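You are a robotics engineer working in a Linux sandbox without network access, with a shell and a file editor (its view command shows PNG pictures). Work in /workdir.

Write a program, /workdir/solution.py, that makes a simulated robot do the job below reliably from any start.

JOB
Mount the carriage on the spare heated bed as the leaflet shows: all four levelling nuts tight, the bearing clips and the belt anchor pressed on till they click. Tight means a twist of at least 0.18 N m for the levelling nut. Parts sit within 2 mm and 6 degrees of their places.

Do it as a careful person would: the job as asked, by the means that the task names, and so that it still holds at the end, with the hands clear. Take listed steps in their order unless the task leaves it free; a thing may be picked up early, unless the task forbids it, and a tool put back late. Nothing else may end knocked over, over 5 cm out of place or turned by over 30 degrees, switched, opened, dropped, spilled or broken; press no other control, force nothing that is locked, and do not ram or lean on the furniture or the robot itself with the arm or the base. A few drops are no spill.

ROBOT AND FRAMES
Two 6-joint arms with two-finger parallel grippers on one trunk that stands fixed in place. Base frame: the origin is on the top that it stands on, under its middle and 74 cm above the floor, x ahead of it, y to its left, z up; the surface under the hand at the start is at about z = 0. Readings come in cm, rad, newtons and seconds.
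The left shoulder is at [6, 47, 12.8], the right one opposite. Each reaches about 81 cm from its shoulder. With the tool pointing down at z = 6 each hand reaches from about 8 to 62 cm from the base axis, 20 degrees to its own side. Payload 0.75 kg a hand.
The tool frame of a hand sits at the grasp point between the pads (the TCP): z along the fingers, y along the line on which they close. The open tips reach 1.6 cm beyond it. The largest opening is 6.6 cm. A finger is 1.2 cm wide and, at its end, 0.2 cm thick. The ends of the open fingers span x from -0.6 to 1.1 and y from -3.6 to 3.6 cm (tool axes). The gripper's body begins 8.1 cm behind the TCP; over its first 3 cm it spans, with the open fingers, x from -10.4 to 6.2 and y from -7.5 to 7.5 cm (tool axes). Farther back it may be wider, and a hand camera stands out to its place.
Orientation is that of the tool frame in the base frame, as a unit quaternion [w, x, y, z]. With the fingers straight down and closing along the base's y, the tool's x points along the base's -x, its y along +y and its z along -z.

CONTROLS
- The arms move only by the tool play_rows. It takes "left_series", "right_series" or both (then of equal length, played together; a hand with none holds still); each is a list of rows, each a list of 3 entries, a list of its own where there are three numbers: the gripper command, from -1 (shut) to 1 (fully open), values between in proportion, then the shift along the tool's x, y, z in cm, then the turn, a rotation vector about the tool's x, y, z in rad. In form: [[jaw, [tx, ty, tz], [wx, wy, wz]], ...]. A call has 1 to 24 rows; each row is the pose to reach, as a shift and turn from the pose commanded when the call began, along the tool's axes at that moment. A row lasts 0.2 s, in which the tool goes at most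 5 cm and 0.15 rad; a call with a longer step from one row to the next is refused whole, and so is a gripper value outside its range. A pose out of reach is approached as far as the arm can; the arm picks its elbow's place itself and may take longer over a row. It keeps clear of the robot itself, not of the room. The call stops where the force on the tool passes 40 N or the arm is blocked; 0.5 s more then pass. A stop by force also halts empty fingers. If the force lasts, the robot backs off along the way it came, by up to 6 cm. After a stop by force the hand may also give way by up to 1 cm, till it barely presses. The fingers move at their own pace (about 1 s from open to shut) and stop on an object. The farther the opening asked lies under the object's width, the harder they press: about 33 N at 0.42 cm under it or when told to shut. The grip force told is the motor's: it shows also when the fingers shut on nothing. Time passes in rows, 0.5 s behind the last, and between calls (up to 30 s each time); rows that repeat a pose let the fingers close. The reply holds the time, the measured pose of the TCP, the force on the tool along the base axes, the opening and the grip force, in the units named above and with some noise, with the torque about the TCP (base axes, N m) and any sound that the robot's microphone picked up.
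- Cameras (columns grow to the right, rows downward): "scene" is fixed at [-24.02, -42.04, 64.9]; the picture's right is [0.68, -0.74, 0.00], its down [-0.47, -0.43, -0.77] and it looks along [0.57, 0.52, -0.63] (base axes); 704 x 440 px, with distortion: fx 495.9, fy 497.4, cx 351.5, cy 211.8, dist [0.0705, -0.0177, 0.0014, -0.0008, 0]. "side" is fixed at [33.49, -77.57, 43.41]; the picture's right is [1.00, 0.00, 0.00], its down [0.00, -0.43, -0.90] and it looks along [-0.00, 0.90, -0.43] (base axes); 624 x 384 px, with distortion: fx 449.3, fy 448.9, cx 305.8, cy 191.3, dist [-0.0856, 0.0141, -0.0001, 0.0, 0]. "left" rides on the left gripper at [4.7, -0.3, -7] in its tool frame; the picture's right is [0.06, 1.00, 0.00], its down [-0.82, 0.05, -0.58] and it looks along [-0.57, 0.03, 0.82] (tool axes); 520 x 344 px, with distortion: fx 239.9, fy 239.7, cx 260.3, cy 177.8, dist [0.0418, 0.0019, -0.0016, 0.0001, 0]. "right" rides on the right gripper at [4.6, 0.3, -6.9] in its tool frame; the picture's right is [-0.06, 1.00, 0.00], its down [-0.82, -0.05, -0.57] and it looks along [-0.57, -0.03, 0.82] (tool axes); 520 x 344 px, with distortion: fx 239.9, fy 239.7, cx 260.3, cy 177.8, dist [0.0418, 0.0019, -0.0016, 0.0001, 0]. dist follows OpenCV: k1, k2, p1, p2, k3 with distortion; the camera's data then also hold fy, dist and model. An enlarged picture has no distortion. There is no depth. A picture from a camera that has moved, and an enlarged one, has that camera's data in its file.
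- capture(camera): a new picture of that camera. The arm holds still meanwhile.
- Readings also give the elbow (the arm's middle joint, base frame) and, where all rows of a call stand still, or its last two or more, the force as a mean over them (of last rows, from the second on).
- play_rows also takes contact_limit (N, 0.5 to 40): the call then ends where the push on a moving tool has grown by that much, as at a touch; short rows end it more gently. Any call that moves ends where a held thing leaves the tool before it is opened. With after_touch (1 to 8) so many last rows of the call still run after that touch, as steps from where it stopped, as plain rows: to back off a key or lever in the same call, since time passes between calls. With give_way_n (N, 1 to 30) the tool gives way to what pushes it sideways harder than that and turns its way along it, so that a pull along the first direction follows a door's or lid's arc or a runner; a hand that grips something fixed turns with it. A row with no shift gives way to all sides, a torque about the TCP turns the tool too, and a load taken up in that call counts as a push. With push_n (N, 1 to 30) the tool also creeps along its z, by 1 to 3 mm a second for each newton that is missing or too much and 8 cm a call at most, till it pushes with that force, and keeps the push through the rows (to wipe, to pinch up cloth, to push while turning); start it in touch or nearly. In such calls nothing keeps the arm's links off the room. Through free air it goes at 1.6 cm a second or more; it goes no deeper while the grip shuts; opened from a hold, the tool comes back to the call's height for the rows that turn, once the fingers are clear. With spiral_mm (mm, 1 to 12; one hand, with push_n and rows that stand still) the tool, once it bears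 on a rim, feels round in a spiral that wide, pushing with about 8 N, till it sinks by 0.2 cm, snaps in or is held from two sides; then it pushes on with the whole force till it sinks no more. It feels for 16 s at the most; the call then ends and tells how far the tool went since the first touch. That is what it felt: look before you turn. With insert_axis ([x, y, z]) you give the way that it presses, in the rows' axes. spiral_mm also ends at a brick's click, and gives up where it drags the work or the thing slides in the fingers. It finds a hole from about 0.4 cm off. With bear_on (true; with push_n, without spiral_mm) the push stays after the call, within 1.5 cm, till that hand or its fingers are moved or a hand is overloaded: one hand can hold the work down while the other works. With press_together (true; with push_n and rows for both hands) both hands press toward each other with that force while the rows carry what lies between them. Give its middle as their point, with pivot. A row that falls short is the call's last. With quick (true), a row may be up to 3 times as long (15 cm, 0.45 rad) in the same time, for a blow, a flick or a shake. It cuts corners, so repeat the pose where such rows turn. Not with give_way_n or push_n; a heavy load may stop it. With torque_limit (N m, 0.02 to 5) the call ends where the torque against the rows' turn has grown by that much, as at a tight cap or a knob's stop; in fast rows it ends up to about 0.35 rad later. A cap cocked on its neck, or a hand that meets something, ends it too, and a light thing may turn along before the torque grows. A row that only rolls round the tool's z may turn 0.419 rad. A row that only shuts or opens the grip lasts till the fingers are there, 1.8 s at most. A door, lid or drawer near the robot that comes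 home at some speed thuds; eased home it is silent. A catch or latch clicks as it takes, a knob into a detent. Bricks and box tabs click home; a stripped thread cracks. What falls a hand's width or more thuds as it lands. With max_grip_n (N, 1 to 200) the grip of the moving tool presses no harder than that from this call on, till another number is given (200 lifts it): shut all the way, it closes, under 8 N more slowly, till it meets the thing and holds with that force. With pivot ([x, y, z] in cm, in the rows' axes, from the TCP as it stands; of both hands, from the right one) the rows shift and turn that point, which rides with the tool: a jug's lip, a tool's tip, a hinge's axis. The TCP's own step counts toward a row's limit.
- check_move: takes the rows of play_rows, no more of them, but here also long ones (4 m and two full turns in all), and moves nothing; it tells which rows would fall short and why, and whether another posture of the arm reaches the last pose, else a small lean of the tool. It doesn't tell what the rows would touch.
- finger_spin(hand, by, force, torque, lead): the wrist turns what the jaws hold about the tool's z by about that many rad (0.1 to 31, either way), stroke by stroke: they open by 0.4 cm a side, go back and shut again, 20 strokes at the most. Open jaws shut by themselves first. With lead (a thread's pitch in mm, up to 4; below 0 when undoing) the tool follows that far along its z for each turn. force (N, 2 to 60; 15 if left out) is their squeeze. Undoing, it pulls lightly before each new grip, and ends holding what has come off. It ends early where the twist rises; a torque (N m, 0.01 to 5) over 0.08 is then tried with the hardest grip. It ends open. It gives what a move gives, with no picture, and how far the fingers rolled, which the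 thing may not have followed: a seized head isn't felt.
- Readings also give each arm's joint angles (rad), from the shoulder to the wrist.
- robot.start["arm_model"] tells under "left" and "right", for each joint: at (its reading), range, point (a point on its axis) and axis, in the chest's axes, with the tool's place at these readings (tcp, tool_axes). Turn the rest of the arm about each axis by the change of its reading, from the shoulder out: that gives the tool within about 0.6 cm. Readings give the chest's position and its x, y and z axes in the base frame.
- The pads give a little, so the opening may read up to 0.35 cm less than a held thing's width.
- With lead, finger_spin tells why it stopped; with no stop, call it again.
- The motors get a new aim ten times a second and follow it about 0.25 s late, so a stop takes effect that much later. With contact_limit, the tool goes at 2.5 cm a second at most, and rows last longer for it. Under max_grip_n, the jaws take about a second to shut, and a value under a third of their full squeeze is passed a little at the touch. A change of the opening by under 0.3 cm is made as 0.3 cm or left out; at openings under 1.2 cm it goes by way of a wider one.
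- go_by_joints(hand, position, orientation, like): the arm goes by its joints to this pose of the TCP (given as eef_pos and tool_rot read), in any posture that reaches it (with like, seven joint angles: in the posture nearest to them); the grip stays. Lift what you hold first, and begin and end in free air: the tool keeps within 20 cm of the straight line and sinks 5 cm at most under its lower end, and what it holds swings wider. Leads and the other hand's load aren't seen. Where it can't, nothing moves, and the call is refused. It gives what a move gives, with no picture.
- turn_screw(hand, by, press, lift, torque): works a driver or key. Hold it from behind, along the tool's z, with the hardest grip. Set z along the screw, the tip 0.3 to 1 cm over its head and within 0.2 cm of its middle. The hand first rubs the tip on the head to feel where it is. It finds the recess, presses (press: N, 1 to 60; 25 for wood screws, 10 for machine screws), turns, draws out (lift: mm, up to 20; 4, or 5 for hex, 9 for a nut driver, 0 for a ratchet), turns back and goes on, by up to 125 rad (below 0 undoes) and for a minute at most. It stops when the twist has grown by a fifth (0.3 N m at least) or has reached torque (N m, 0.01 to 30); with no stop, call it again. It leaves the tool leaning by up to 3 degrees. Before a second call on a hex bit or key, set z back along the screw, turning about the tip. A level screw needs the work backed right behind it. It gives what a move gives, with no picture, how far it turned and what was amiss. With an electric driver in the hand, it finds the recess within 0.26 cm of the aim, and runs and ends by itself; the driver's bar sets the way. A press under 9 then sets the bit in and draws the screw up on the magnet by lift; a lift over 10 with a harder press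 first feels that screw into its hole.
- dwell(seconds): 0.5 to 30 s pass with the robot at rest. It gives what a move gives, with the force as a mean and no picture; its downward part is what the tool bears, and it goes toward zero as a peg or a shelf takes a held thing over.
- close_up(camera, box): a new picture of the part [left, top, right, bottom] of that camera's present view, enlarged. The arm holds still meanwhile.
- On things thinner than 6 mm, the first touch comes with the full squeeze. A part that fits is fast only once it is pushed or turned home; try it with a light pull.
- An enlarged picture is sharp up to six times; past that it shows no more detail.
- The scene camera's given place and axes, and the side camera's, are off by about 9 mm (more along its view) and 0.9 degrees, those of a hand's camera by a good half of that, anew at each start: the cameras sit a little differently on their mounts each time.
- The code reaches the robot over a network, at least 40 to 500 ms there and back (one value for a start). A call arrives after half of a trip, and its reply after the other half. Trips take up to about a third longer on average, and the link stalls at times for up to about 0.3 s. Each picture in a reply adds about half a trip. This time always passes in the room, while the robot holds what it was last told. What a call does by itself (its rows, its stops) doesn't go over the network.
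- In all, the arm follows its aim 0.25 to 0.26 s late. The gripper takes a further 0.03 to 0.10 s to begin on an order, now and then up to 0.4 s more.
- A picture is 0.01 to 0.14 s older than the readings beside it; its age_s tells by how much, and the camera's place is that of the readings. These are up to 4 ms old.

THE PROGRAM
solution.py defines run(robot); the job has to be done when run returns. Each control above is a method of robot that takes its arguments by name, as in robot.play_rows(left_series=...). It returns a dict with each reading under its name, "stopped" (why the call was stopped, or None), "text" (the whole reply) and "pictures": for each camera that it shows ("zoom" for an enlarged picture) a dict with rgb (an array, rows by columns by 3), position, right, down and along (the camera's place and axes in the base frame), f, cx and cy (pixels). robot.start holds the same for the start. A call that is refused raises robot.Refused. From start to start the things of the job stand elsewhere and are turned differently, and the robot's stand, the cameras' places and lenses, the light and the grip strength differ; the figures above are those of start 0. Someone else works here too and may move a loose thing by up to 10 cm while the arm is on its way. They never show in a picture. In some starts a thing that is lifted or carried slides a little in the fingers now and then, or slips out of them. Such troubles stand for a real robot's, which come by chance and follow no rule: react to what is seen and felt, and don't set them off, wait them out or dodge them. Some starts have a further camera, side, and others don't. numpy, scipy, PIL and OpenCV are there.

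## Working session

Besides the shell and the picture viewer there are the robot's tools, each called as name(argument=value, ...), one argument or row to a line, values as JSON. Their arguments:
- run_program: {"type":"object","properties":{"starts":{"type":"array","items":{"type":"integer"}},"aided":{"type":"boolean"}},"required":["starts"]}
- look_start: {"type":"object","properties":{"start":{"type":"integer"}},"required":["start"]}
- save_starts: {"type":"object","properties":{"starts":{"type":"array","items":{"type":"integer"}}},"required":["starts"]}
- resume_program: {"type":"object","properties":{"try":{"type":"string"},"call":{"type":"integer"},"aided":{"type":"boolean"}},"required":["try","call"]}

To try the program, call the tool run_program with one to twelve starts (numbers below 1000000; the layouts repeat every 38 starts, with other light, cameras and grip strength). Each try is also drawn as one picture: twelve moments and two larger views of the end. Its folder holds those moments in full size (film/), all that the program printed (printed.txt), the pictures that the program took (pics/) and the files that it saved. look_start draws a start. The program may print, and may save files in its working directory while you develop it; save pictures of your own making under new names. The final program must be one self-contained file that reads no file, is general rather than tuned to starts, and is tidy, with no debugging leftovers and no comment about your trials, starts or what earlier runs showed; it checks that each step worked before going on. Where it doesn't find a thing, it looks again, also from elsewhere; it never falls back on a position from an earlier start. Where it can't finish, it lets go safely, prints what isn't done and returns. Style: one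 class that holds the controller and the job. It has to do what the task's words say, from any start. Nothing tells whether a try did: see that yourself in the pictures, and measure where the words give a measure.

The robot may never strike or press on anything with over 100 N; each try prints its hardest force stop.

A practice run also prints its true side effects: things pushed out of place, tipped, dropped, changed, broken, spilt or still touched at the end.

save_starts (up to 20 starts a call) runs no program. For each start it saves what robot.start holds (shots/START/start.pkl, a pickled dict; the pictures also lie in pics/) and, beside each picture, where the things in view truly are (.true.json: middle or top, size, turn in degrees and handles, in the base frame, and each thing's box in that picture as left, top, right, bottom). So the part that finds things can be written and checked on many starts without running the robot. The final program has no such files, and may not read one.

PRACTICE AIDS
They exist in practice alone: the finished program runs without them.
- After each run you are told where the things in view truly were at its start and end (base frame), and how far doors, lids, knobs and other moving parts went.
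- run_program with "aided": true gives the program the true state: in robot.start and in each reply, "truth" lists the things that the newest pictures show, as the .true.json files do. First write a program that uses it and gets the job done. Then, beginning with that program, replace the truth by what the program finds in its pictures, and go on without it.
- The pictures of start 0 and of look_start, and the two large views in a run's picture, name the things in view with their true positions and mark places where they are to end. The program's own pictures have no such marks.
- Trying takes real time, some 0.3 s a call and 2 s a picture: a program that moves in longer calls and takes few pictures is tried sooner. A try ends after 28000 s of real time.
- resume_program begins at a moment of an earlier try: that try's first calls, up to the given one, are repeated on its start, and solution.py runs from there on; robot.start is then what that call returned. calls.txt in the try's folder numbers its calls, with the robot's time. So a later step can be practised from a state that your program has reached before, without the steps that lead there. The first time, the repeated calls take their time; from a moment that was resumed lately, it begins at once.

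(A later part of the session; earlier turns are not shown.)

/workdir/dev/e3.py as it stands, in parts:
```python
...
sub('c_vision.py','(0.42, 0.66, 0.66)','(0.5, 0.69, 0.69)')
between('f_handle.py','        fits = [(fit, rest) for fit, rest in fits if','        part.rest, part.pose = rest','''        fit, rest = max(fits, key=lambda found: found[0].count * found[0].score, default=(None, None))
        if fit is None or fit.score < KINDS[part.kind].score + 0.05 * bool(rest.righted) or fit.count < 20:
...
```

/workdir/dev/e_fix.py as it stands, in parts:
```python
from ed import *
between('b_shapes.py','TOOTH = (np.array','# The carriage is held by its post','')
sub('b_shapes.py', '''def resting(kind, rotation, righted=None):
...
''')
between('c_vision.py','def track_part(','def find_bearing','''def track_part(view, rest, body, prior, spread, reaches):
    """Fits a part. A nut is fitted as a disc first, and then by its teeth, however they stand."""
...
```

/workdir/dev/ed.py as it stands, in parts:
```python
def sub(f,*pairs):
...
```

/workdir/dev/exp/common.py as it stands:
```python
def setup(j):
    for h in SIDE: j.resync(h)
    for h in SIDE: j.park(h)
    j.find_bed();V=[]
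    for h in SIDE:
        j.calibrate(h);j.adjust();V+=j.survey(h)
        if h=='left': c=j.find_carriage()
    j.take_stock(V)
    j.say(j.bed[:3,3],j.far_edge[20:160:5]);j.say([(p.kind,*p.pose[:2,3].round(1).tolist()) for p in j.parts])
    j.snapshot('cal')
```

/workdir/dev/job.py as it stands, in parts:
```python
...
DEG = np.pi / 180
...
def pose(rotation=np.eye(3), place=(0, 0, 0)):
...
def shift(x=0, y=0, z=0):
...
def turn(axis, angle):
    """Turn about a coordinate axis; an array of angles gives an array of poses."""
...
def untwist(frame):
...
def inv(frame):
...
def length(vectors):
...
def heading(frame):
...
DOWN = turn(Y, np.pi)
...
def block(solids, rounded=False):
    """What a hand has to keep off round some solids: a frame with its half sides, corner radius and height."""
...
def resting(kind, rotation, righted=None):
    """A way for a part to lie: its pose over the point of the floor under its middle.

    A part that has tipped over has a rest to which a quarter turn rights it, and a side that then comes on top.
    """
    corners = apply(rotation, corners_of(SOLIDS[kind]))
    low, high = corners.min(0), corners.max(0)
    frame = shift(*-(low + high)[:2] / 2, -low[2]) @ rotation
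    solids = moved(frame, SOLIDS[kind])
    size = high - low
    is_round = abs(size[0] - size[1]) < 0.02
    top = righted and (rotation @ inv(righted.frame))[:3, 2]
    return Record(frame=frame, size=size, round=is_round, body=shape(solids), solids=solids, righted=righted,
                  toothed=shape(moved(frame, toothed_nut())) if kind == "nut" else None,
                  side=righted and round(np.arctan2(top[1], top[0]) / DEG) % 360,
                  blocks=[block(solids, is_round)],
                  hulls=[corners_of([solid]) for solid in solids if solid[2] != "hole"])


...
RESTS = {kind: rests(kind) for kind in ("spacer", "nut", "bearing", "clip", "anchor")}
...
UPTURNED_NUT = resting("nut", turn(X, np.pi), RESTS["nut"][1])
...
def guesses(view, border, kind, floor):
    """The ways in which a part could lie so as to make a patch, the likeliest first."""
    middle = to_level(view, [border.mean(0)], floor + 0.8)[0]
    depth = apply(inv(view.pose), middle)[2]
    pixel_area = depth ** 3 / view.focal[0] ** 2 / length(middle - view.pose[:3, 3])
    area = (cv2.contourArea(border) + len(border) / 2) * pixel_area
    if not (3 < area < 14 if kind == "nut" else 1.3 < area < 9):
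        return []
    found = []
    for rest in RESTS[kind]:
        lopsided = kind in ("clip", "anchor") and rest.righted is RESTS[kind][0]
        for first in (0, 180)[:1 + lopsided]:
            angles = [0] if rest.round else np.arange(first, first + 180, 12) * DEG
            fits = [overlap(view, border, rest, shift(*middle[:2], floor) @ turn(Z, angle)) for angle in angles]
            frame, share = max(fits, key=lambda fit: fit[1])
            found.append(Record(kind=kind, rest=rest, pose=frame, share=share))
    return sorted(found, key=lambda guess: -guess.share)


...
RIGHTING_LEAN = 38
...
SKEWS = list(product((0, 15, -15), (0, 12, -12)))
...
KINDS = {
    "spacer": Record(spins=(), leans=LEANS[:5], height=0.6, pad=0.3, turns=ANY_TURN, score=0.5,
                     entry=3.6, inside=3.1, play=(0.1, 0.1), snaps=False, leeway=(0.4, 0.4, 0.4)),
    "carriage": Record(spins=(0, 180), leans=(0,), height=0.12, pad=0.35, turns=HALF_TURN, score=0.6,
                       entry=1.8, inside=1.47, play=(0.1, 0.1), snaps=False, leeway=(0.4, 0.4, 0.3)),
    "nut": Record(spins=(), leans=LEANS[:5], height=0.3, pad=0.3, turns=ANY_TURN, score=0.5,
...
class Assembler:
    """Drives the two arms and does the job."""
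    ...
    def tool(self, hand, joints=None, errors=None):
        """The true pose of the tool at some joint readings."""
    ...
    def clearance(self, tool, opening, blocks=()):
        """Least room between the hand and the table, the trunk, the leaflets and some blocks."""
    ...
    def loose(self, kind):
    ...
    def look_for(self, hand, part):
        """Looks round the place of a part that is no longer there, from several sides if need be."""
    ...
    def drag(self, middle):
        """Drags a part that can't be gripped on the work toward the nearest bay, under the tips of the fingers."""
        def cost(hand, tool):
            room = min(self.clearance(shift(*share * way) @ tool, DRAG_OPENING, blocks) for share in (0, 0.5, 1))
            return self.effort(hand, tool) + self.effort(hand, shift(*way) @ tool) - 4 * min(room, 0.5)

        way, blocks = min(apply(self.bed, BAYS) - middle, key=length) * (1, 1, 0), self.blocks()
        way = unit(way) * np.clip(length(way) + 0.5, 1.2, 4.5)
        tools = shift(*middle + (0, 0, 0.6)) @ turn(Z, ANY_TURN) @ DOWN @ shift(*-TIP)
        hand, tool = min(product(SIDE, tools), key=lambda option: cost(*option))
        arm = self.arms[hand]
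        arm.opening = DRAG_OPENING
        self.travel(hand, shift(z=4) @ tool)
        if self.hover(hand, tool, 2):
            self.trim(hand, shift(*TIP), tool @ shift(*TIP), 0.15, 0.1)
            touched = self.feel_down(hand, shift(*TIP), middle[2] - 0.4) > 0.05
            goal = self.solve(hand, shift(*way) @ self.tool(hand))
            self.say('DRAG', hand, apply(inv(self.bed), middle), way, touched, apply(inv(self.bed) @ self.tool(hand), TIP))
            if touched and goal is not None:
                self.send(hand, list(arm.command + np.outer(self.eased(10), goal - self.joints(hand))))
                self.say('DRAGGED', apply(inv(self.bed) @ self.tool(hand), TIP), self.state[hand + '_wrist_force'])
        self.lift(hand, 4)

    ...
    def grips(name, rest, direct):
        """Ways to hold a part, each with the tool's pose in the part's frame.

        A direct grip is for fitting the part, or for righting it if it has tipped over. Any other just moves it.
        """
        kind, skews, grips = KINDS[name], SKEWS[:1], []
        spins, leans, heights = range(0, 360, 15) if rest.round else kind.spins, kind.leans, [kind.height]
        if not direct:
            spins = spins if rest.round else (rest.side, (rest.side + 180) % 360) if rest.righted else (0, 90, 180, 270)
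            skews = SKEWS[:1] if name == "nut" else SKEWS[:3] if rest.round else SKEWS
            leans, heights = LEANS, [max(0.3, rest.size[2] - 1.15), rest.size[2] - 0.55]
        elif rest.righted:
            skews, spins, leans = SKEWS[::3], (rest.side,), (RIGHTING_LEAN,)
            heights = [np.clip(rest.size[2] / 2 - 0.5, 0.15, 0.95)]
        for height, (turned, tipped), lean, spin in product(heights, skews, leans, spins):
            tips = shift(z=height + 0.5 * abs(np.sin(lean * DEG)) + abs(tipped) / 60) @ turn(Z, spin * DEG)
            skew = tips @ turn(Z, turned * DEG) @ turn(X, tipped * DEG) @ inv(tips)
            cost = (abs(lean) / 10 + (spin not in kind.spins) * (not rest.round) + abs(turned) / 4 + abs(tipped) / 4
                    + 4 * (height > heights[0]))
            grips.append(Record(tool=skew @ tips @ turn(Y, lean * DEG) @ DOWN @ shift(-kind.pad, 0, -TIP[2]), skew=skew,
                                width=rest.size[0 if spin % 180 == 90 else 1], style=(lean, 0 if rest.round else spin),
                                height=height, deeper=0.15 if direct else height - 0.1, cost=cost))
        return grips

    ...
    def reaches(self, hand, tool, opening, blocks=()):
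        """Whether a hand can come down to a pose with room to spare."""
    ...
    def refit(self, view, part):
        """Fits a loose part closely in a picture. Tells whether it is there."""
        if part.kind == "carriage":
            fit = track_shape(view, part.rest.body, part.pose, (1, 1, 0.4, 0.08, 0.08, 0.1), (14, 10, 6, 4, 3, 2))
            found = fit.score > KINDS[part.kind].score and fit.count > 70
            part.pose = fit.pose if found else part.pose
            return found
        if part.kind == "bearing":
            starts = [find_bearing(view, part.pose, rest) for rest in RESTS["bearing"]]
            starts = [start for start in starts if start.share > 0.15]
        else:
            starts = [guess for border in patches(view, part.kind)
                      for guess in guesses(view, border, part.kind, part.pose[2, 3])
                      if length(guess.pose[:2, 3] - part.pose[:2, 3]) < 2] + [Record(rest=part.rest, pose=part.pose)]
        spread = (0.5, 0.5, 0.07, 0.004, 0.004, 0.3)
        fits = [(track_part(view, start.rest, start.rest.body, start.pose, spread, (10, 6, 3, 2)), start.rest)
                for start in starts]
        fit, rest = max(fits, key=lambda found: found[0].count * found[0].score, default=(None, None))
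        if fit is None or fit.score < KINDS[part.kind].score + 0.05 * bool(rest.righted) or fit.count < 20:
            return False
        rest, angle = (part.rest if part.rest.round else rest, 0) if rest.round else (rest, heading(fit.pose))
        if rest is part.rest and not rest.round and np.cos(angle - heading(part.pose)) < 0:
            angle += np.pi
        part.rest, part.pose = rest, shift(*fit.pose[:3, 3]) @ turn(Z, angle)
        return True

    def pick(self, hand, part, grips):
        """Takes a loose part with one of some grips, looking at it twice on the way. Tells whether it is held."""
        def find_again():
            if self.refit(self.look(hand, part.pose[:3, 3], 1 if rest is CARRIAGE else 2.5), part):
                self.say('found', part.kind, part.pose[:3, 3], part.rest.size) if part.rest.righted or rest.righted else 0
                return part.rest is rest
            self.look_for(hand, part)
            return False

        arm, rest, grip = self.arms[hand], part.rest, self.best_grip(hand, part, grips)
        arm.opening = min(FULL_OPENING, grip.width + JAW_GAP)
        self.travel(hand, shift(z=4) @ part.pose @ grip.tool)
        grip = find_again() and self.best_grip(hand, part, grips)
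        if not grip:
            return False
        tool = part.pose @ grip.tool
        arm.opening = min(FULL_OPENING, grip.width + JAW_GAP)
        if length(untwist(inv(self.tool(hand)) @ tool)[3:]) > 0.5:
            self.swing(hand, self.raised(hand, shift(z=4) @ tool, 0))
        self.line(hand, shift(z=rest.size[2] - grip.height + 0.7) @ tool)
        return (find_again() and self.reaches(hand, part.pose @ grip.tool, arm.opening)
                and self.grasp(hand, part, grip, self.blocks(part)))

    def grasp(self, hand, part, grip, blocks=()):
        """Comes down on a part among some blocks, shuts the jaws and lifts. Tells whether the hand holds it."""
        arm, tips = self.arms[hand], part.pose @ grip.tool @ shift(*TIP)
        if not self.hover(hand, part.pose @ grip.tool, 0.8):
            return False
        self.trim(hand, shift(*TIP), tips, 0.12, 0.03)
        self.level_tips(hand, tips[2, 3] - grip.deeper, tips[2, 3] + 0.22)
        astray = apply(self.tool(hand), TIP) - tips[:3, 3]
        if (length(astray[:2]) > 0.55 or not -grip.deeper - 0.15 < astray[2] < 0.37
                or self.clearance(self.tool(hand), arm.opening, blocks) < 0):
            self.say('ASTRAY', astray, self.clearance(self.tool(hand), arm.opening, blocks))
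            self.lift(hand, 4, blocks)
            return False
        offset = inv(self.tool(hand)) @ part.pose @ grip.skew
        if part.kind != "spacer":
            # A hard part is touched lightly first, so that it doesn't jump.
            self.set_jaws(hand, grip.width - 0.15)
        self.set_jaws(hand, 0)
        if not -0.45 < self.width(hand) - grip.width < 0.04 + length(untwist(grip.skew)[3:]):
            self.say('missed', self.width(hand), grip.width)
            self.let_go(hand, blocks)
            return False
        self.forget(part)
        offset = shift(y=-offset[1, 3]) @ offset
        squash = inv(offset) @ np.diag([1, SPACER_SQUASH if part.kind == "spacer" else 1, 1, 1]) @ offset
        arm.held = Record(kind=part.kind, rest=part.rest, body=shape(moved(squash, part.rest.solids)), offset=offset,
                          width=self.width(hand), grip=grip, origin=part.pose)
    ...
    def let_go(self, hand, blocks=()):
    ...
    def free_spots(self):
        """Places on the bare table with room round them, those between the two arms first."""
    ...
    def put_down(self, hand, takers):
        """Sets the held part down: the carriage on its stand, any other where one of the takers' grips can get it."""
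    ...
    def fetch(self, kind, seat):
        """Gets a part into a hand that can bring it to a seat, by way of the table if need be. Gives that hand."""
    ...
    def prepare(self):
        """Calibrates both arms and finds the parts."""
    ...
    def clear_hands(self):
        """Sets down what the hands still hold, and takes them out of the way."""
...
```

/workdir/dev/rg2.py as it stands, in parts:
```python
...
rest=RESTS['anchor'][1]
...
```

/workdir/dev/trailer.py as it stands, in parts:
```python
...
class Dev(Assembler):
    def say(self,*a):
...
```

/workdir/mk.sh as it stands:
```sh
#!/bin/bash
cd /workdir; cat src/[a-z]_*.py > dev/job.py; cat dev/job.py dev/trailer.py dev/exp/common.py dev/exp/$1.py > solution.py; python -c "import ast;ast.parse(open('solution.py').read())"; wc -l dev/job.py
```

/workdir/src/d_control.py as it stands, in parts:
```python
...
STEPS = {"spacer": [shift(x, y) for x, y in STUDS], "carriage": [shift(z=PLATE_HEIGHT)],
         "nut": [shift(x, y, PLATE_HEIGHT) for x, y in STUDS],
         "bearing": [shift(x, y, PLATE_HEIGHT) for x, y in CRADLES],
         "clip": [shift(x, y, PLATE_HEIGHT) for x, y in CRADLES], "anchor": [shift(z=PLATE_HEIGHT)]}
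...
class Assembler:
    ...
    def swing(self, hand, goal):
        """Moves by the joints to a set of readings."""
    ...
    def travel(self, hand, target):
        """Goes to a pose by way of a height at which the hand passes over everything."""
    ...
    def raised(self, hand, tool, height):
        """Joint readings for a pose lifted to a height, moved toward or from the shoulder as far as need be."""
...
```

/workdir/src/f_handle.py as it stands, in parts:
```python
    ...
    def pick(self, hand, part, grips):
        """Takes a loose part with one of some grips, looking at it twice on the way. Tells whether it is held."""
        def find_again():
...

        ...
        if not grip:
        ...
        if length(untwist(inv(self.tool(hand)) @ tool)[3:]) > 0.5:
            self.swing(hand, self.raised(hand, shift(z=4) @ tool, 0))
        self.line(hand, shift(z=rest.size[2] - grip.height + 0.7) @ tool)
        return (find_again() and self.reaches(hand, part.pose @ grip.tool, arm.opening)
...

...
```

```bash
cd /workdir && cp -r src src_057 && cd dev && python - <<'EOF'
from ed import *
sub('b_shapes.py',
'''    A part that has tipped over has a rest to which a quarter turn rights it, and a side that then comes on top.
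''','''    A part that has tipped over has a rest to which a quarter turn rights it, and a side that then comes on top.
    It is lopsided if that side can be told from the opposite one.
''',
'''                  side=righted and round(np.arctan2(top[1], top[0]) / DEG) % 360,
                  blocks=[block(solids, is_round)],
''','''                  side=righted and round(np.arctan2(top[1], top[0]) / DEG) % 360,
                  lopsided=kind in ("clip", "anchor") and abs(rotation[2, 2]) < 0.5, blocks=[block(solids, is_round)],
''')
sub('c_vision.py',
'''        lopsided = kind in ("clip", "anchor") and rest.righted is RESTS[kind][0]
        for first in (0, 180)[:1 + lopsided]:
''','''        for first in (0, 180)[:1 + rest.lopsided]:
''')
sub('f_handle.py',
'''            skews, spins, leans = SKEWS[::3], (rest.side,), (RIGHTING_LEAN,)
''','''            skews = product(range(-180, 180, 15), [0]) if rest.round else SKEWS[::3]
            spins, leans = (rest.side,), (RIGHTING_LEAN,)
''',
'''            cost = (abs(lean) / 10 + (spin not in kind.spins) * (not rest.round) + abs(turned) / 4 + abs(tipped) / 4
                    + 4 * (height > heights[0]))
''','''            cost = (abs(lean) / 10 + ((spin not in kind.spins) + abs(turned) / 4) * (not rest.round) + abs(tipped) / 4
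                    + 4 * (height > heights[0]))
''',
'''        if fit is None or fit.score < KINDS[part.kind].score + 0.05 * bool(rest.righted) or fit.count < 20:
            return False
''','''        if fit is None or fit.count < 20:
            return False
        if fit.score < KINDS[part.kind].score + (-0.1 if rest.lopsided else 0.05 if rest.righted else 0):
            return False
''',
'''        if rest is part.rest and not rest.round and np.cos(angle - heading(part.pose)) < 0:
''','''        if rest is part.rest and not (rest.round or rest.lopsided) and np.cos(angle - heading(part.pose)) < 0:
''',
'''        return (find_again() and self.reaches(hand, part.pose @ grip.tool, arm.opening)
                and self.grasp(hand, part, grip, self.blocks(part)))
''','''        return (find_again() and length(untwist(inv(tool) @ part.pose @ grip.tool)[3:]) < 1.7
                and self.reaches(hand, part.pose @ grip.tool, arm.opening)
                and self.grasp(hand, part, grip, self.blocks(part)))
''',
'''        if (length(astray[:2]) > 0.55 or not -grip.deeper - 0.15 < astray[2] < 0.37
                or self.clearance(self.tool(hand), arm.opening, blocks) < 0):
''','''        cramped = part.pose[2, 3] > 0.6 and self.clearance(self.tool(hand), arm.opening, blocks) < 0
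        if cramped or length(astray[:2]) > 0.55 or not -grip.deeper - 0.15 < astray[2] < 0.37:
''',
'''0.04 + length(untwist(grip.skew)[3:]):''','''0.04 + min(length(untwist(grip.skew)[3:]), 0.35):''')
EOF
cd .. && ./mk.sh full && cd dev && OMP_NUM_THREADS=1 python - <<'EOF'
import job as J, numpy as np
for k,rs in J.RESTS.items(): print(k,[(r.round,bool(r.lopsided),r.side) for r in rs])
print(J.UPTURNED_NUT.lopsided,J.UPTURNED_NUT.side)
g=J.Assembler.grips('nut',J.UPTURNED_NUT,True);print(len(g),g[3].cost,g[3].width,g[3].style)
g=J.Assembler.grips('bearing',J.RESTS['bearing'][1],True);print(len(g),g[3].cost,g[3].width,g[3].style)
EOF
cat rg2.py; cat spot.py
```

```text
2050 dev/job.py
spacer [(np.True_, False, None), (np.False_, False, 270)]
nut [(np.True_, False, None), (np.False_, False, 270)]
bearing [(np.False_, False, None), (np.True_, False, 270)]
clip [(np.False_, False, None), (np.False_, True, 270), (np.False_, True, 0), (np.False_, False, 270)]
anchor [(np.False_, False, None), (np.False_, True, 270), (np.False_, True, 0), (np.False_, False, 270)]
False 270
24 3.8 3.3502814508745486 (38, 0)
24 3.8 1.505632437744217 (38, 0)
from spot import job
from off import *
n,s=57,271
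L=loadlog(n,s);bed=[e for e in L if e.get('tag')=='look'][-1]['bed'];print(bed[:3,3])
j=job(bed,[(k,len(v)) for k,v in STEPS.items() if k!='anchor']);j.bare=np.ones((181,181),bool)
for v in views(n,s,[1830,1839,1844,1855,1891,1898,1907]):
    F=[e for e in L if e.get('tag')=='fit' and e['view']==v.n]
    tip=apply(v.tool,TIP)
    print(v.n,v.hand,tip,'lean %.0f head %.0f'%(180-tilt(v.tool)/DEG,heading(v.tool)/DEG),['%.2f/%d %.0f'%(e['score'],e['count'],heading(e['pose'])/DEG) for e in F])
rest=RESTS['anchor'][1]
for d in (True,False):
  G=j.grips('anchor',rest,d)
  print({h:''.join('#' if j.best_grip(h,Record(pose=shift(16.1,1.9)@turn(Z,a*DEG)),G) else '.' for a in range(0,360,10)) for h in SIDE})
from off import *
def coloured_spot(views, bed, kind):
    points = level_grid(np.arange(-13, 13.1, 0.25)) + np.arange(0.5, 4.6, 0.25)[:, None, None, None] * (0, 0, 1)
    points = points.reshape(-1, *points.shape[2:])
    votes = 0
    for view in views:
        blur = 0.6 * view.focal[0] / length(view.pose[:3, 3] - bed[:3, 3])
        votes += sample(cv2.GaussianBlur(hue_mask(view, kind).astype(np.float32), (0, 0), blur), project(view, bed, points))
    return points.reshape(-1, 3)[votes.argmax()], votes.max()/len(views)
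def bedviews(n,s,a,b):
    V=views(n,s,range(a,b));return [v for v in V if 400<v.focal[0]<460]
def job(bed,kinds):
    j=mock(bed)
    j.mounted=[Record(kind=k,rest=CARRIAGE if k=='carriage' else RESTS[k][0],pose=s) for k,c in kinds for s in STEPS[k][:c]]
    return j
if __name__=='__main__':
    import re,time
    V=bedviews(56,260,792,832);print(len(V))
    j=job(V[0].bed,[('spacer',4),('carriage',1),('nut',3)])
    for kind in ('nut','clip','anchor','spacer'):
        W=[Record(**{**vars(v),'free':v.free&~j.known_work(v,[kind])}) for v in V]
        t=time.time();p,q=coloured_spot(W,j.bed,kind);print(kind,apply(j.bed,p),q,time.time()-t)
    sheet([show(Record(**{**vars(v),'free':v.free&~j.known_work(v,['nut'])})) for v in V],'/workdir/v/a.png',3)
    for s in (5,6,12,20):
        T=open(rundir(53,s)+'/dev.txt').read().split('\n');T=[l for l in T if re.search('DROP|LOST|TABLE|FALLEN',l)]
        for a,b in zip(T,T[1:]):
            if 'DROP' in a and 'bearing' not in a:
                V=bedviews(53,s,int(a[1:].split()[0]),int(b[1:].split()[0]))
                if not V: continue
                kind=a.split()[3];j=job(V[0].bed,[('spacer',4),('carriage',1)])
                print(s,a[-32:],b.split('] ',1)[1][:40],len(V),*coloured_spot(V,j.bed,kind))
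```

```bash
cd /workdir && cd dev && python - <<'EOF'
from ed import *
sub('f_handle.py','''            self.swing(hand, self.raised(hand, shift(z=4) @ tool, 0))
''','''            self.travel(hand, shift(z=4) @ tool)
''')
EOF
ls exp; cat exp/full.py; cat exp/e12.py; cat exp/e11.py
```

```text
common.py
e1.py
e10.py
e11.py
e12.py
e13.py
e2.py
e3.py
e4.py
e5.py
e6.py
e7.py
e8.py
e9.py
full.py
def experiment(j):
    j.work()
def experiment(j):
    j.prepare()
    for kind in ('spacer','carriage'):
        for seat in STEPS[kind]: j.mount_part(kind,seat)
    for p in j.loose('nut')[:2]: p.rest=UPTURNED_NUT
    j.parts=[p for p in j.parts if p.kind!='nut' or p.rest is UPTURNED_NUT]+[Record(**{**vars(p),'kind':'clip'}) for p in j.loose('nut')[2:]]
    for seat in STEPS['nut'][2*(int(1000*j.bed[0,3])%2):][:2]: j.mount_part('nut',seat)
    j.clear_hands()
def experiment(j):
    j.prepare()
    for kind in ('spacer','carriage'):
        for seat in STEPS[kind]: j.mount_part(kind,seat)
    up,rim=RESTS['nut'];g=j.grips('nut',rim,True)[0]
    grips=[Record(**{**vars(g),'tool':shift(z=0.15)@turn(Z,a)@up.frame@inv(rim.frame)@g.tool,'height':0.3,'style':(-52,0)}) for a in ANY_TURN]
    for k,seat in enumerate(STEPS['nut']):
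        try:
            opts=[(j.best_grip(h,p,grips),h,p) for h in SIDE for p in j.loose('nut')]
            opts=sorted([o for o in opts if o[0]],key=lambda o:o[0].cost)
            if opts:
                _,hand,part=opts[0]
                if j.pick(hand,part,grips):
                    held=j.arms[hand].held
                    a=min(np.arange(0,360,1)*DEG,key=lambda a:length(untwist(inv(up.frame@inv(rim.frame)@g.tool)@turn(Z,-a)@inv(held.offset))[3:]))
                    held.offset,held.rest=held.offset@turn(Z,a)@up.frame@inv(rim.frame),rim
                    j.put_down(hand,{});j.say('RIM',j.parts[-1].pose[:3,3])
                    place=j.parts[-1].pose;keep=j.loose('nut')[:-1]
                    j.parts=[p for p in j.parts if p.kind!='nut']
                    j.look_for(hand,Record(kind='nut',pose=place))
                    j.parts=[p for p in j.parts if p.kind!='nut' or length(p.pose[:2,3]-place[:2,3])<3]
                    j.say('SEEN',len(j.loose('nut')))
                    j.mount_part('nut',seat);j.parts+=[p for p in keep if all(length(p.pose[:2,3]-q.pose[:2,3])>2 for q in j.parts)]
                    continue
            j.say('NO RIM');j.mount_part('nut',seat)
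        except Exception as e: j.say('EXC',traceback.format_exc())
    j.clear_hands()
```

```bash
cd /workdir && cat > dev/exp/e14.py <<'EOF'
def experiment(j):
    j.prepare()
    rng=np.random.default_rng(int(1000*j.bed[0,3]))
    for kind in ('anchor','clip','bearing','nut'):
        seat=STEPS[kind][0]
        try:
            if kind=='nut':
                p=j.loose('nut')[0];p.rest=UPTURNED_NUT
                j.parts=[q if q.kind!=kind or q is p else Record(**{**vars(q),'kind':'spacer'}) for q in j.parts]
            else:
                hand=j.fetch(kind,seat);held=j.arms[hand].held
                j.parts=[q if q.kind!=kind else Record(**{**vars(q),'kind':'spacer'}) for q in j.parts]
                done=False
                for spot in j.free_spots()[8:60]:
                    for a in rng.permutation(24)*15*DEG:
                        t=shift(*spot[:2],3.0)@turn(Z,a)@turn(Y,62*DEG)@DOWN
                        if j.reaches(hand,t,4.5,j.blocks()): done=True;break
                    if done: break
                j.travel(hand,t);j.say('DROP',kind,t[:3,3])
                part=Record(kind=kind,pose=shift(*spot))
                j.let_go(hand);j.look_for(hand,part)
            n=j.robot.n
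            hand=j.fetch(kind,seat);j.say('GOT',kind,j.robot.n-n);j.put_down(hand,{})
            j.parts[-1].kind='spacer'
        except Exception as e:
            j.say('GAVE UP',kind,traceback.format_exc());print('gave up',kind)
            for h,a in j.arms.items():
                if a.held: j.let_go(h)
    j.clear_hands()
EOF
./mk.sh e14
```

```text
2050 dev/job.py
```

run_program(
  starts=[269,270,271,273,274,275],
)

```text
start 269: the program ran to its end; ended at 1165 s after 688 calls; force stops 3, the hardest at 67 N; side effects: none; picture: runs/058_start269/film.png
truly, at the start (base frame, cm): bed carriage middle [35.3, 41.1, 1.9], turned 136.0 degrees; silicone spacer middle [50.8, -14.3, 0.9], turned -128.0 degrees; linear bearing middle [18.7, 12.9, 0.7], turned 5.0 degrees; silicone spacer middle [49.9, -35.7, 0.9], turned -125.0 degrees; linear bearing middle [28.6, -13.6, 0.7], turned 18.0 degrees; silicone spacer middle [26.5, -20.2, 0.9], turned 85.0 degrees; linear bearing middle [4.8, -18.8, 0.7], turned 168.0 degrees; silicone spacer middle [24.0, -8.0, 0.9], turned -145.0 degrees; linear bearing middle [14.5, -7.2, 0.7], turned 6.0 degrees; levelling nut middle [49.9, 4.8, 0.5], turned 66.0 degrees; levelling nut middle [48.2, 21.2, 0.5], turned -77.0 degrees; levelling nut middle [43.0, -12.8, 0.5], turned -66.0 degrees; levelling nut middle [49.6, -7.4, 0.5], turned 84.0 degrees; bearing clip middle [39.5, -24.6, 1.0], turned -5.0 degrees; bearing clip middle [19.9, -16.8, 1.0], turned -103.0 degrees; bearing clip middle [61.5, -14.3, 1.0], turned -30.0 degrees
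truly, at the end (base frame, cm): bed carriage middle [35.3, 41.1, 1.9], turned 136.0 degrees; silicone spacer middle [50.8, -14.3, 0.9], turned -128.0 degrees; linear bearing middle [20.1, 6.1, 0.8], turned -61.0 degrees; silicone spacer middle [49.9, -35.7, 0.9], turned -125.0 degrees; linear bearing middle [28.6, -13.6, 0.7], turned 18.0 degrees; silicone spacer middle [26.5, -20.2, 0.9], turned 85.0 degrees; linear bearing middle [4.8, -18.8, 0.7], turned 168.0 degrees; silicone spacer middle [24.0, -8.0, 0.9], turned -145.0 degrees; linear bearing middle [14.5, -7.2, 0.7], turned 6.0 degrees; levelling nut middle [15.8, 10.0, 0.5], turned 29.0 degrees; levelling nut middle [48.2, 21.2, 0.5], turned -77.0 degrees; levelling nut middle [43.0, -12.8, 0.5], turned -66.0 degrees; levelling nut middle [49.6, -7.4, 0.5], turned 84.0 degrees; bearing clip middle [39.5, -24.6, 1.0], turned -5.0 degrees; bearing clip middle [19.9, -16.8, 1.0], turned -103.0 degrees; bearing clip middle [61.5, -14.3, 1.0], turned -30.0 degrees
press None stops 3, the hardest at 67 N

start 270: the program ran to its end; ended at 1059 s after 566 calls; force stops 2, the hardest at 61 N; side effects: none; picture: runs/058_start270/film.png
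truly, at the start (base frame, cm): bed carriage middle [29.1, 41.6, 1.5], turned 165.0 degrees; silicone spacer middle [13.8, 7.4, 0.9], turned -135.0 degrees; linear bearing middle [27.4, -14.4, 0.7], turned 135.0 degrees; silicone spacer middle [18.9, 6.2, 0.9], turned 130.0 degrees; linear bearing middle [47.2, -7.4, 0.7], turned -159.0 degrees; silicone spacer middle [17.5, -25.8, 0.9], turned -17.0 degrees; linear bearing middle [21.6, -16.9, 0.7], turned -44.0 degrees; silicone spacer middle [46.1, -25.2, 0.9], turned 97.0 degrees; linear bearing middle [52.5, 0.8, 0.7], turned -25.0 degrees; levelling nut middle [44.8, -15.6, 0.5], turned -22.0 degrees; levelling nut middle [17.7, 17.1, 0.5], turned -131.0 degrees; levelling nut middle [6.9, -12.5, 0.5], turned 23.0 degrees; levelling nut middle [51.9, -26.2, 0.5], turned 155.0 degrees; bearing clip middle [64.9, -19.3, 1.0], turned 165.0 degrees; bearing clip middle [48.5, 15.6, 1.0], turned -146.0 degrees; bearing clip middle [25.5, -8.5, 1.0], turned 125.0 degrees
truly, at the end (base frame, cm): bed carriage middle [29.0, 41.7, 1.5], turned 166.0 degrees; silicone spacer middle [13.8, 7.4, 0.9], turned -135.0 degrees; linear bearing middle [27.1, -15.0, 0.8], turned 138.0 degrees; silicone spacer middle [18.9, 6.2, 0.9], turned 130.0 degrees; linear bearing middle [47.2, -7.4, 0.7], turned -159.0 degrees; silicone spacer middle [17.5, -25.8, 0.9], turned -17.0 degrees; silicone spacer middle [46.1, -25.2, 0.9], turned 97.0 degrees; linear bearing middle [52.5, 0.8, 0.7], turned -25.0 degrees; levelling nut middle [44.8, -15.6, 0.5], turned -22.0 degrees; levelling nut middle [17.8, -10.1, 0.5], turned 16.0 degrees; levelling nut middle [6.9, -12.5, 0.5], turned 23.0 degrees; levelling nut middle [51.9, -26.2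, 0.5], turned 155.0 degrees; bearing clip middle [64.9, -19.3, 1.0], turned 165.0 degrees; bearing clip middle [19.8, -4.0, 1.0], turned -150.0 degrees; bearing clip middle [25.5, -8.5, 1.0], turned 125.0 degrees; bearing clip middle [28.0, -20.3, 1.0], turned -89.0 degrees
press None stops 2, the hardest at 61 N

start 271: the program ran to its end; ended at 1727 s after 826 calls; force stops 1, the hardest at 40 N; side effects: none; picture: runs/058_start271/film.png
truly, at the start (base frame, cm): bed carriage middle [28.6, 55.1, 1.8], turned 32.0 degrees; silicone spacer middle [25.3, -11.2, 0.9], turned 2.0 degrees; linear bearing middle [20.6, -7.7, 0.7], turned 94.0 degrees; silicone spacer middle [21.3, -2.5, 0.9], turned 163.0 degrees; linear bearing middle [40.8, 2.6, 0.7], turned -171.0 degrees; silicone spacer middle [24.9, -5.2, 0.9], turned -104.0 degrees; linear bearing middle [48.8, -19.2, 0.7], turned 32.0 degrees; silicone spacer middle [38.8, -21.7, 0.9], turned 6.0 degrees; linear bearing middle [8.7, -15.8, 0.7], turned -17.0 degrees; levelling nut middle [61.2, -10.2, 0.5], turned -121.0 degrees; levelling nut middle [41.4, -2.9, 0.5], turned 146.0 degrees; levelling nut middle [11.9, -22.6, 0.5], turned 143.0 degrees; levelling nut middle [44.5, 19.0, 0.5], turned -170.0 degrees; bearing clip middle [17.2, -11.6, 1.0], turned -11.0 degrees; bearing clip middle [35.6, 1.7, 1.0], turned 2.0 degrees; bearing clip middle [11.7, 13.2, 1.0], turned -64.0 degrees
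truly, at the end (base frame, cm): bed carriage middle [28.6, 55.1, 1.8], turned 32.0 degrees; silicone spacer middle [25.3, -11.2, 0.9], turned 2.0 degrees; linear bearing middle [34.1, -26.7, 0.8], turned 90.0 degrees; silicone spacer middle [21.3, -2.5, 0.9], turned 163.0 degrees; linear bearing middle [40.8, 2.6, 0.7], turned -171.0 degrees; silicone spacer middle [24.9, -5.2, 0.9], turned -104.0 degrees; linear bearing middle [15.8, 6.1, 0.7], turned 90.0 degrees; silicone spacer middle [38.8, -21.7, 0.9], turned 6.0 degrees; linear bearing middle [8.7, -15.8, 0.7], turned -17.0 degrees; levelling nut middle [61.2, -10.2, 0.5], turned -121.0 degrees; levelling nut middle [21.2, -17.1, 1.7], turned -120.0 degrees; levelling nut middle [13.7, -5.6, 0.5], turned 144.0 degrees; levelling nut middle [44.5, 19.0, 0.5], turned -170.0 degrees; bearing clip middle [17.2, -11.6, 1.0], turned -11.0 degrees; bearing clip middle [35.6, 1.7, 1.0], turned 2.0 degrees; bearing clip middle [11.7, 13.2, 1.0], turned -64.0 degrees
gave up anchor
press None stops 1, the hardest at 40 N

start 273: the program ran to its end; ended at 1014 s after 602 calls; force stops 1, the hardest at 46 N; side effects: none; picture: runs/058_start273/film.png
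truly, at the start (base frame, cm): bed carriage middle [33.5, 38.0, 1.9], turned -137.0 degrees; silicone spacer middle [30.3, -30.4, 0.9], turned -132.0 degrees; linear bearing middle [20.5, 13.8, 0.7], turned -170.0 degrees; silicone spacer middle [13.3, -31.2, 0.9], turned -85.0 degrees; linear bearing middle [54.1, -33.6, 0.7], turned 63.0 degrees; silicone spacer middle [12.6, 7.0, 0.9], turned 74.0 degrees; linear bearing middle [16.0, -0.1, 0.7], turned 83.0 degrees; silicone spacer middle [46.6, -14.1, 0.9], turned 169.0 degrees; linear bearing middle [27.8, -12.4, 0.7], turned -33.0 degrees; levelling nut middle [48.3, 16.0, 0.5], turned 164.0 degrees; levelling nut middle [57.8, -21.0, 0.5], turned -74.0 degrees; levelling nut middle [50.1, -0.6, 0.5], turned 71.0 degrees; levelling nut middle [43.3, -21.0, 0.5], turned -6.0 degrees; bearing clip middle [42.4, -10.9, 1.0], turned -101.0 degrees; bearing clip middle [21.7, -23.5, 1.0], turned 40.0 degrees; bearing clip middle [51.2, -18.4, 1.0], turned -29.0 degrees
truly, at the end (base frame, cm): bed carriage middle [33.5, 38.0, 1.9], turned -137.0 degrees; silicone spacer middle [30.3, -30.4, 0.9], turned -132.0 degrees; linear bearing middle [20.5, 13.8, 0.7], turned -170.0 degrees; silicone spacer middle [13.3, -31.2, 0.9], turned -85.0 degrees; linear bearing middle [54.1, -33.6, 0.7], turned 63.0 degrees; silicone spacer middle [12.6, 7.0, 0.9], turned 74.0 degrees; linear bearing middle [14.0, -2.5, 0.8], turned -90.0 degrees; silicone spacer middle [46.6, -14.1, 0.9], turned 169.0 degrees; linear bearing middle [27.8, -12.4, 0.7], turned -33.0 degrees; levelling nut middle [16.2, -8.1, 0.5], turned 77.0 degrees; levelling nut middle [57.8, -21.0, 0.5], turned -74.0 degrees; levelling nut middle [50.1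, -0.6, 0.5], turned 71.0 degrees; levelling nut middle [43.3, -21.0, 0.5], turned -6.0 degrees; bearing clip middle [42.4, -10.9, 1.0], turned -101.0 degrees; bearing clip middle [21.7, -23.5, 1.0], turned 40.0 degrees; bearing clip middle [51.2, -18.4, 1.0], turned -29.0 degrees
press None stops 1, the hardest at 46 N

start 274: the program ran to its end; ended at 970 s after 541 calls; force stops 0; side effects: none; picture: runs/058_start274/film.png
truly, at the start (base frame, cm): bed carriage middle [30.4, 51.7, 1.8], turned -124.0 degrees; silicone spacer middle [16.1, 27.7, 0.9], turned -167.0 degrees; linear bearing middle [44.0, 13.4, 0.7], turned 62.0 degrees; silicone spacer middle [42.3, 5.4, 0.9], turned 63.0 degrees; linear bearing middle [43.0, -6.9, 0.7], turned -33.0 degrees; silicone spacer middle [15.5, -7.4, 0.9], turned -36.0 degrees; linear bearing middle [19.4, -6.7, 0.7], turned 88.0 degrees; silicone spacer middle [22.8, 2.5, 0.9], turned -28.0 degrees; linear bearing middle [13.3, 20.9, 0.7], turned 42.0 degrees; levelling nut middle [25.2, -11.6, 0.5], turned -177.0 degrees; levelling nut middle [6.6, -16.9, 0.5], turned -177.0 degrees; levelling nut middle [50.0, -3.5, 0.5], turned 104.0 degrees; levelling nut middle [36.8, -14.5, 0.5], turned -174.0 degrees; bearing clip middle [8.6, 21.3, 1.0], turned 53.0 degrees; bearing clip middle [12.3, -17.3, 1.0], turned -55.0 degrees; bearing clip middle [17.7, -18.1, 1.0], turned 3.0 degrees
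truly, at the end (base frame, cm): bed carriage middle [30.4, 51.7, 1.8], turned -124.0 degrees; silicone spacer middle [16.1, 27.7, 0.9], turned -167.0 degrees; linear bearing middle [46.4, 17.0, 0.8], turned 57.0 degrees; silicone spacer middle [42.3, 5.4, 0.9], turned 63.0 degrees; linear bearing middle [43.0, -6.9, 0.7], turned -33.0 degrees; silicone spacer middle [15.5, -7.4, 0.9], turned -36.0 degrees; linear bearing middle [24.2, -3.9, 0.8], turned 120.0 degrees; silicone spacer middle [22.8, 2.5, 0.9], turned -28.0 degrees; linear bearing middle [44.5, 15.7, 0.8], turned 55.0 degrees; levelling nut middle [22.3, -8.0, 0.5], turned -177.0 degrees; levelling nut middle [6.6, -16.9, 0.5], turned -177.0 degrees; levelling nut middle [14.0, 7.9, 0.5], turned 46.0 degrees; levelling nut middle [36.8, -14.5, 0.5], turned -174.0 degrees; bearing clip middle [8.6, 21.3, 1.0], turned 53.0 degrees; bearing clip middle [12.3, -17.3, 1.0], turned -55.0 degrees; bearing clip middle [14.0, 3.7, 0.9], turned 0.0 degrees
press None stops None

start 275: the program ran to its end; ended at 1168 s after 643 calls; force stops 2, the hardest at 46 N; side effects: none; picture: runs/058_start275/film.png
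truly, at the start (base frame, cm): bed carriage middle [40.5, 41.9, 1.8], turned -19.0 degrees; silicone spacer middle [42.2, -28.4, 0.9], turned 163.0 degrees; linear bearing middle [28.0, -24.7, 0.7], turned 48.0 degrees; silicone spacer middle [21.6, -0.5, 0.9], turned 162.0 degrees; linear bearing middle [19.0, -5.4, 0.7], turned -144.0 degrees; silicone spacer middle [27.8, -29.5, 0.9], turned 103.0 degrees; linear bearing middle [24.6, -18.7, 0.7], turned 29.0 degrees; silicone spacer middle [39.2, -7.6, 0.9], turned 21.0 degrees; linear bearing middle [31.7, -32.7, 0.7], turned 108.0 degrees; levelling nut middle [41.8, -13.2, 0.5], turned 13.0 degrees; levelling nut middle [28.3, -12.3, 0.5], turned 63.0 degrees; levelling nut middle [15.2, 0.5, 0.5], turned 40.0 degrees; levelling nut middle [52.8, -14.0, 0.5], turned -43.0 degrees; bearing clip middle [48.0, 3.6, 1.0], turned 47.0 degrees; bearing clip middle [54.4, 10.0, 1.0], turned 160.0 degrees; bearing clip middle [13.2, -15.8, 1.0], turned 36.0 degrees
truly, at the end (base frame, cm): bed carriage middle [40.5, 41.9, 1.8], turned -19.0 degrees; silicone spacer middle [42.2, -28.4, 0.9], turned 163.0 degrees; linear bearing middle [28.0, -24.7, 0.7], turned 48.0 degrees; silicone spacer middle [21.6, -0.5, 0.9], turned 162.0 degrees; linear bearing middle [18.1, 5.9, 0.7], turned -61.0 degrees; silicone spacer middle [27.8, -29.5, 0.9], turned 103.0 degrees; linear bearing middle [24.6, -18.7, 0.7], turned 29.0 degrees; silicone spacer middle [39.2, -7.6, 0.9], turned 21.0 degrees; linear bearing middle [31.7, -32.7, 0.7], turned 108.0 degrees; levelling nut middle [41.8, -13.2, 0.5], turned 13.0 degrees; levelling nut middle [28.3, -12.3, 0.5], turned 63.0 degrees; levelling nut middle [15.2, 0.5, 0.5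], turned 40.0 degrees; levelling nut middle [19.8, -6.3, 0.5], turned 78.0 degrees; bearing clip middle [48.0, 3.6, 1.0], turned 47.0 degrees; bearing clip middle [54.4, 10.0, 1.0], turned 160.0 degrees; bearing clip middle [13.2, -15.8, 1.0], turned 36.0 degrees
press None stops 2, the hardest at 46 N
```

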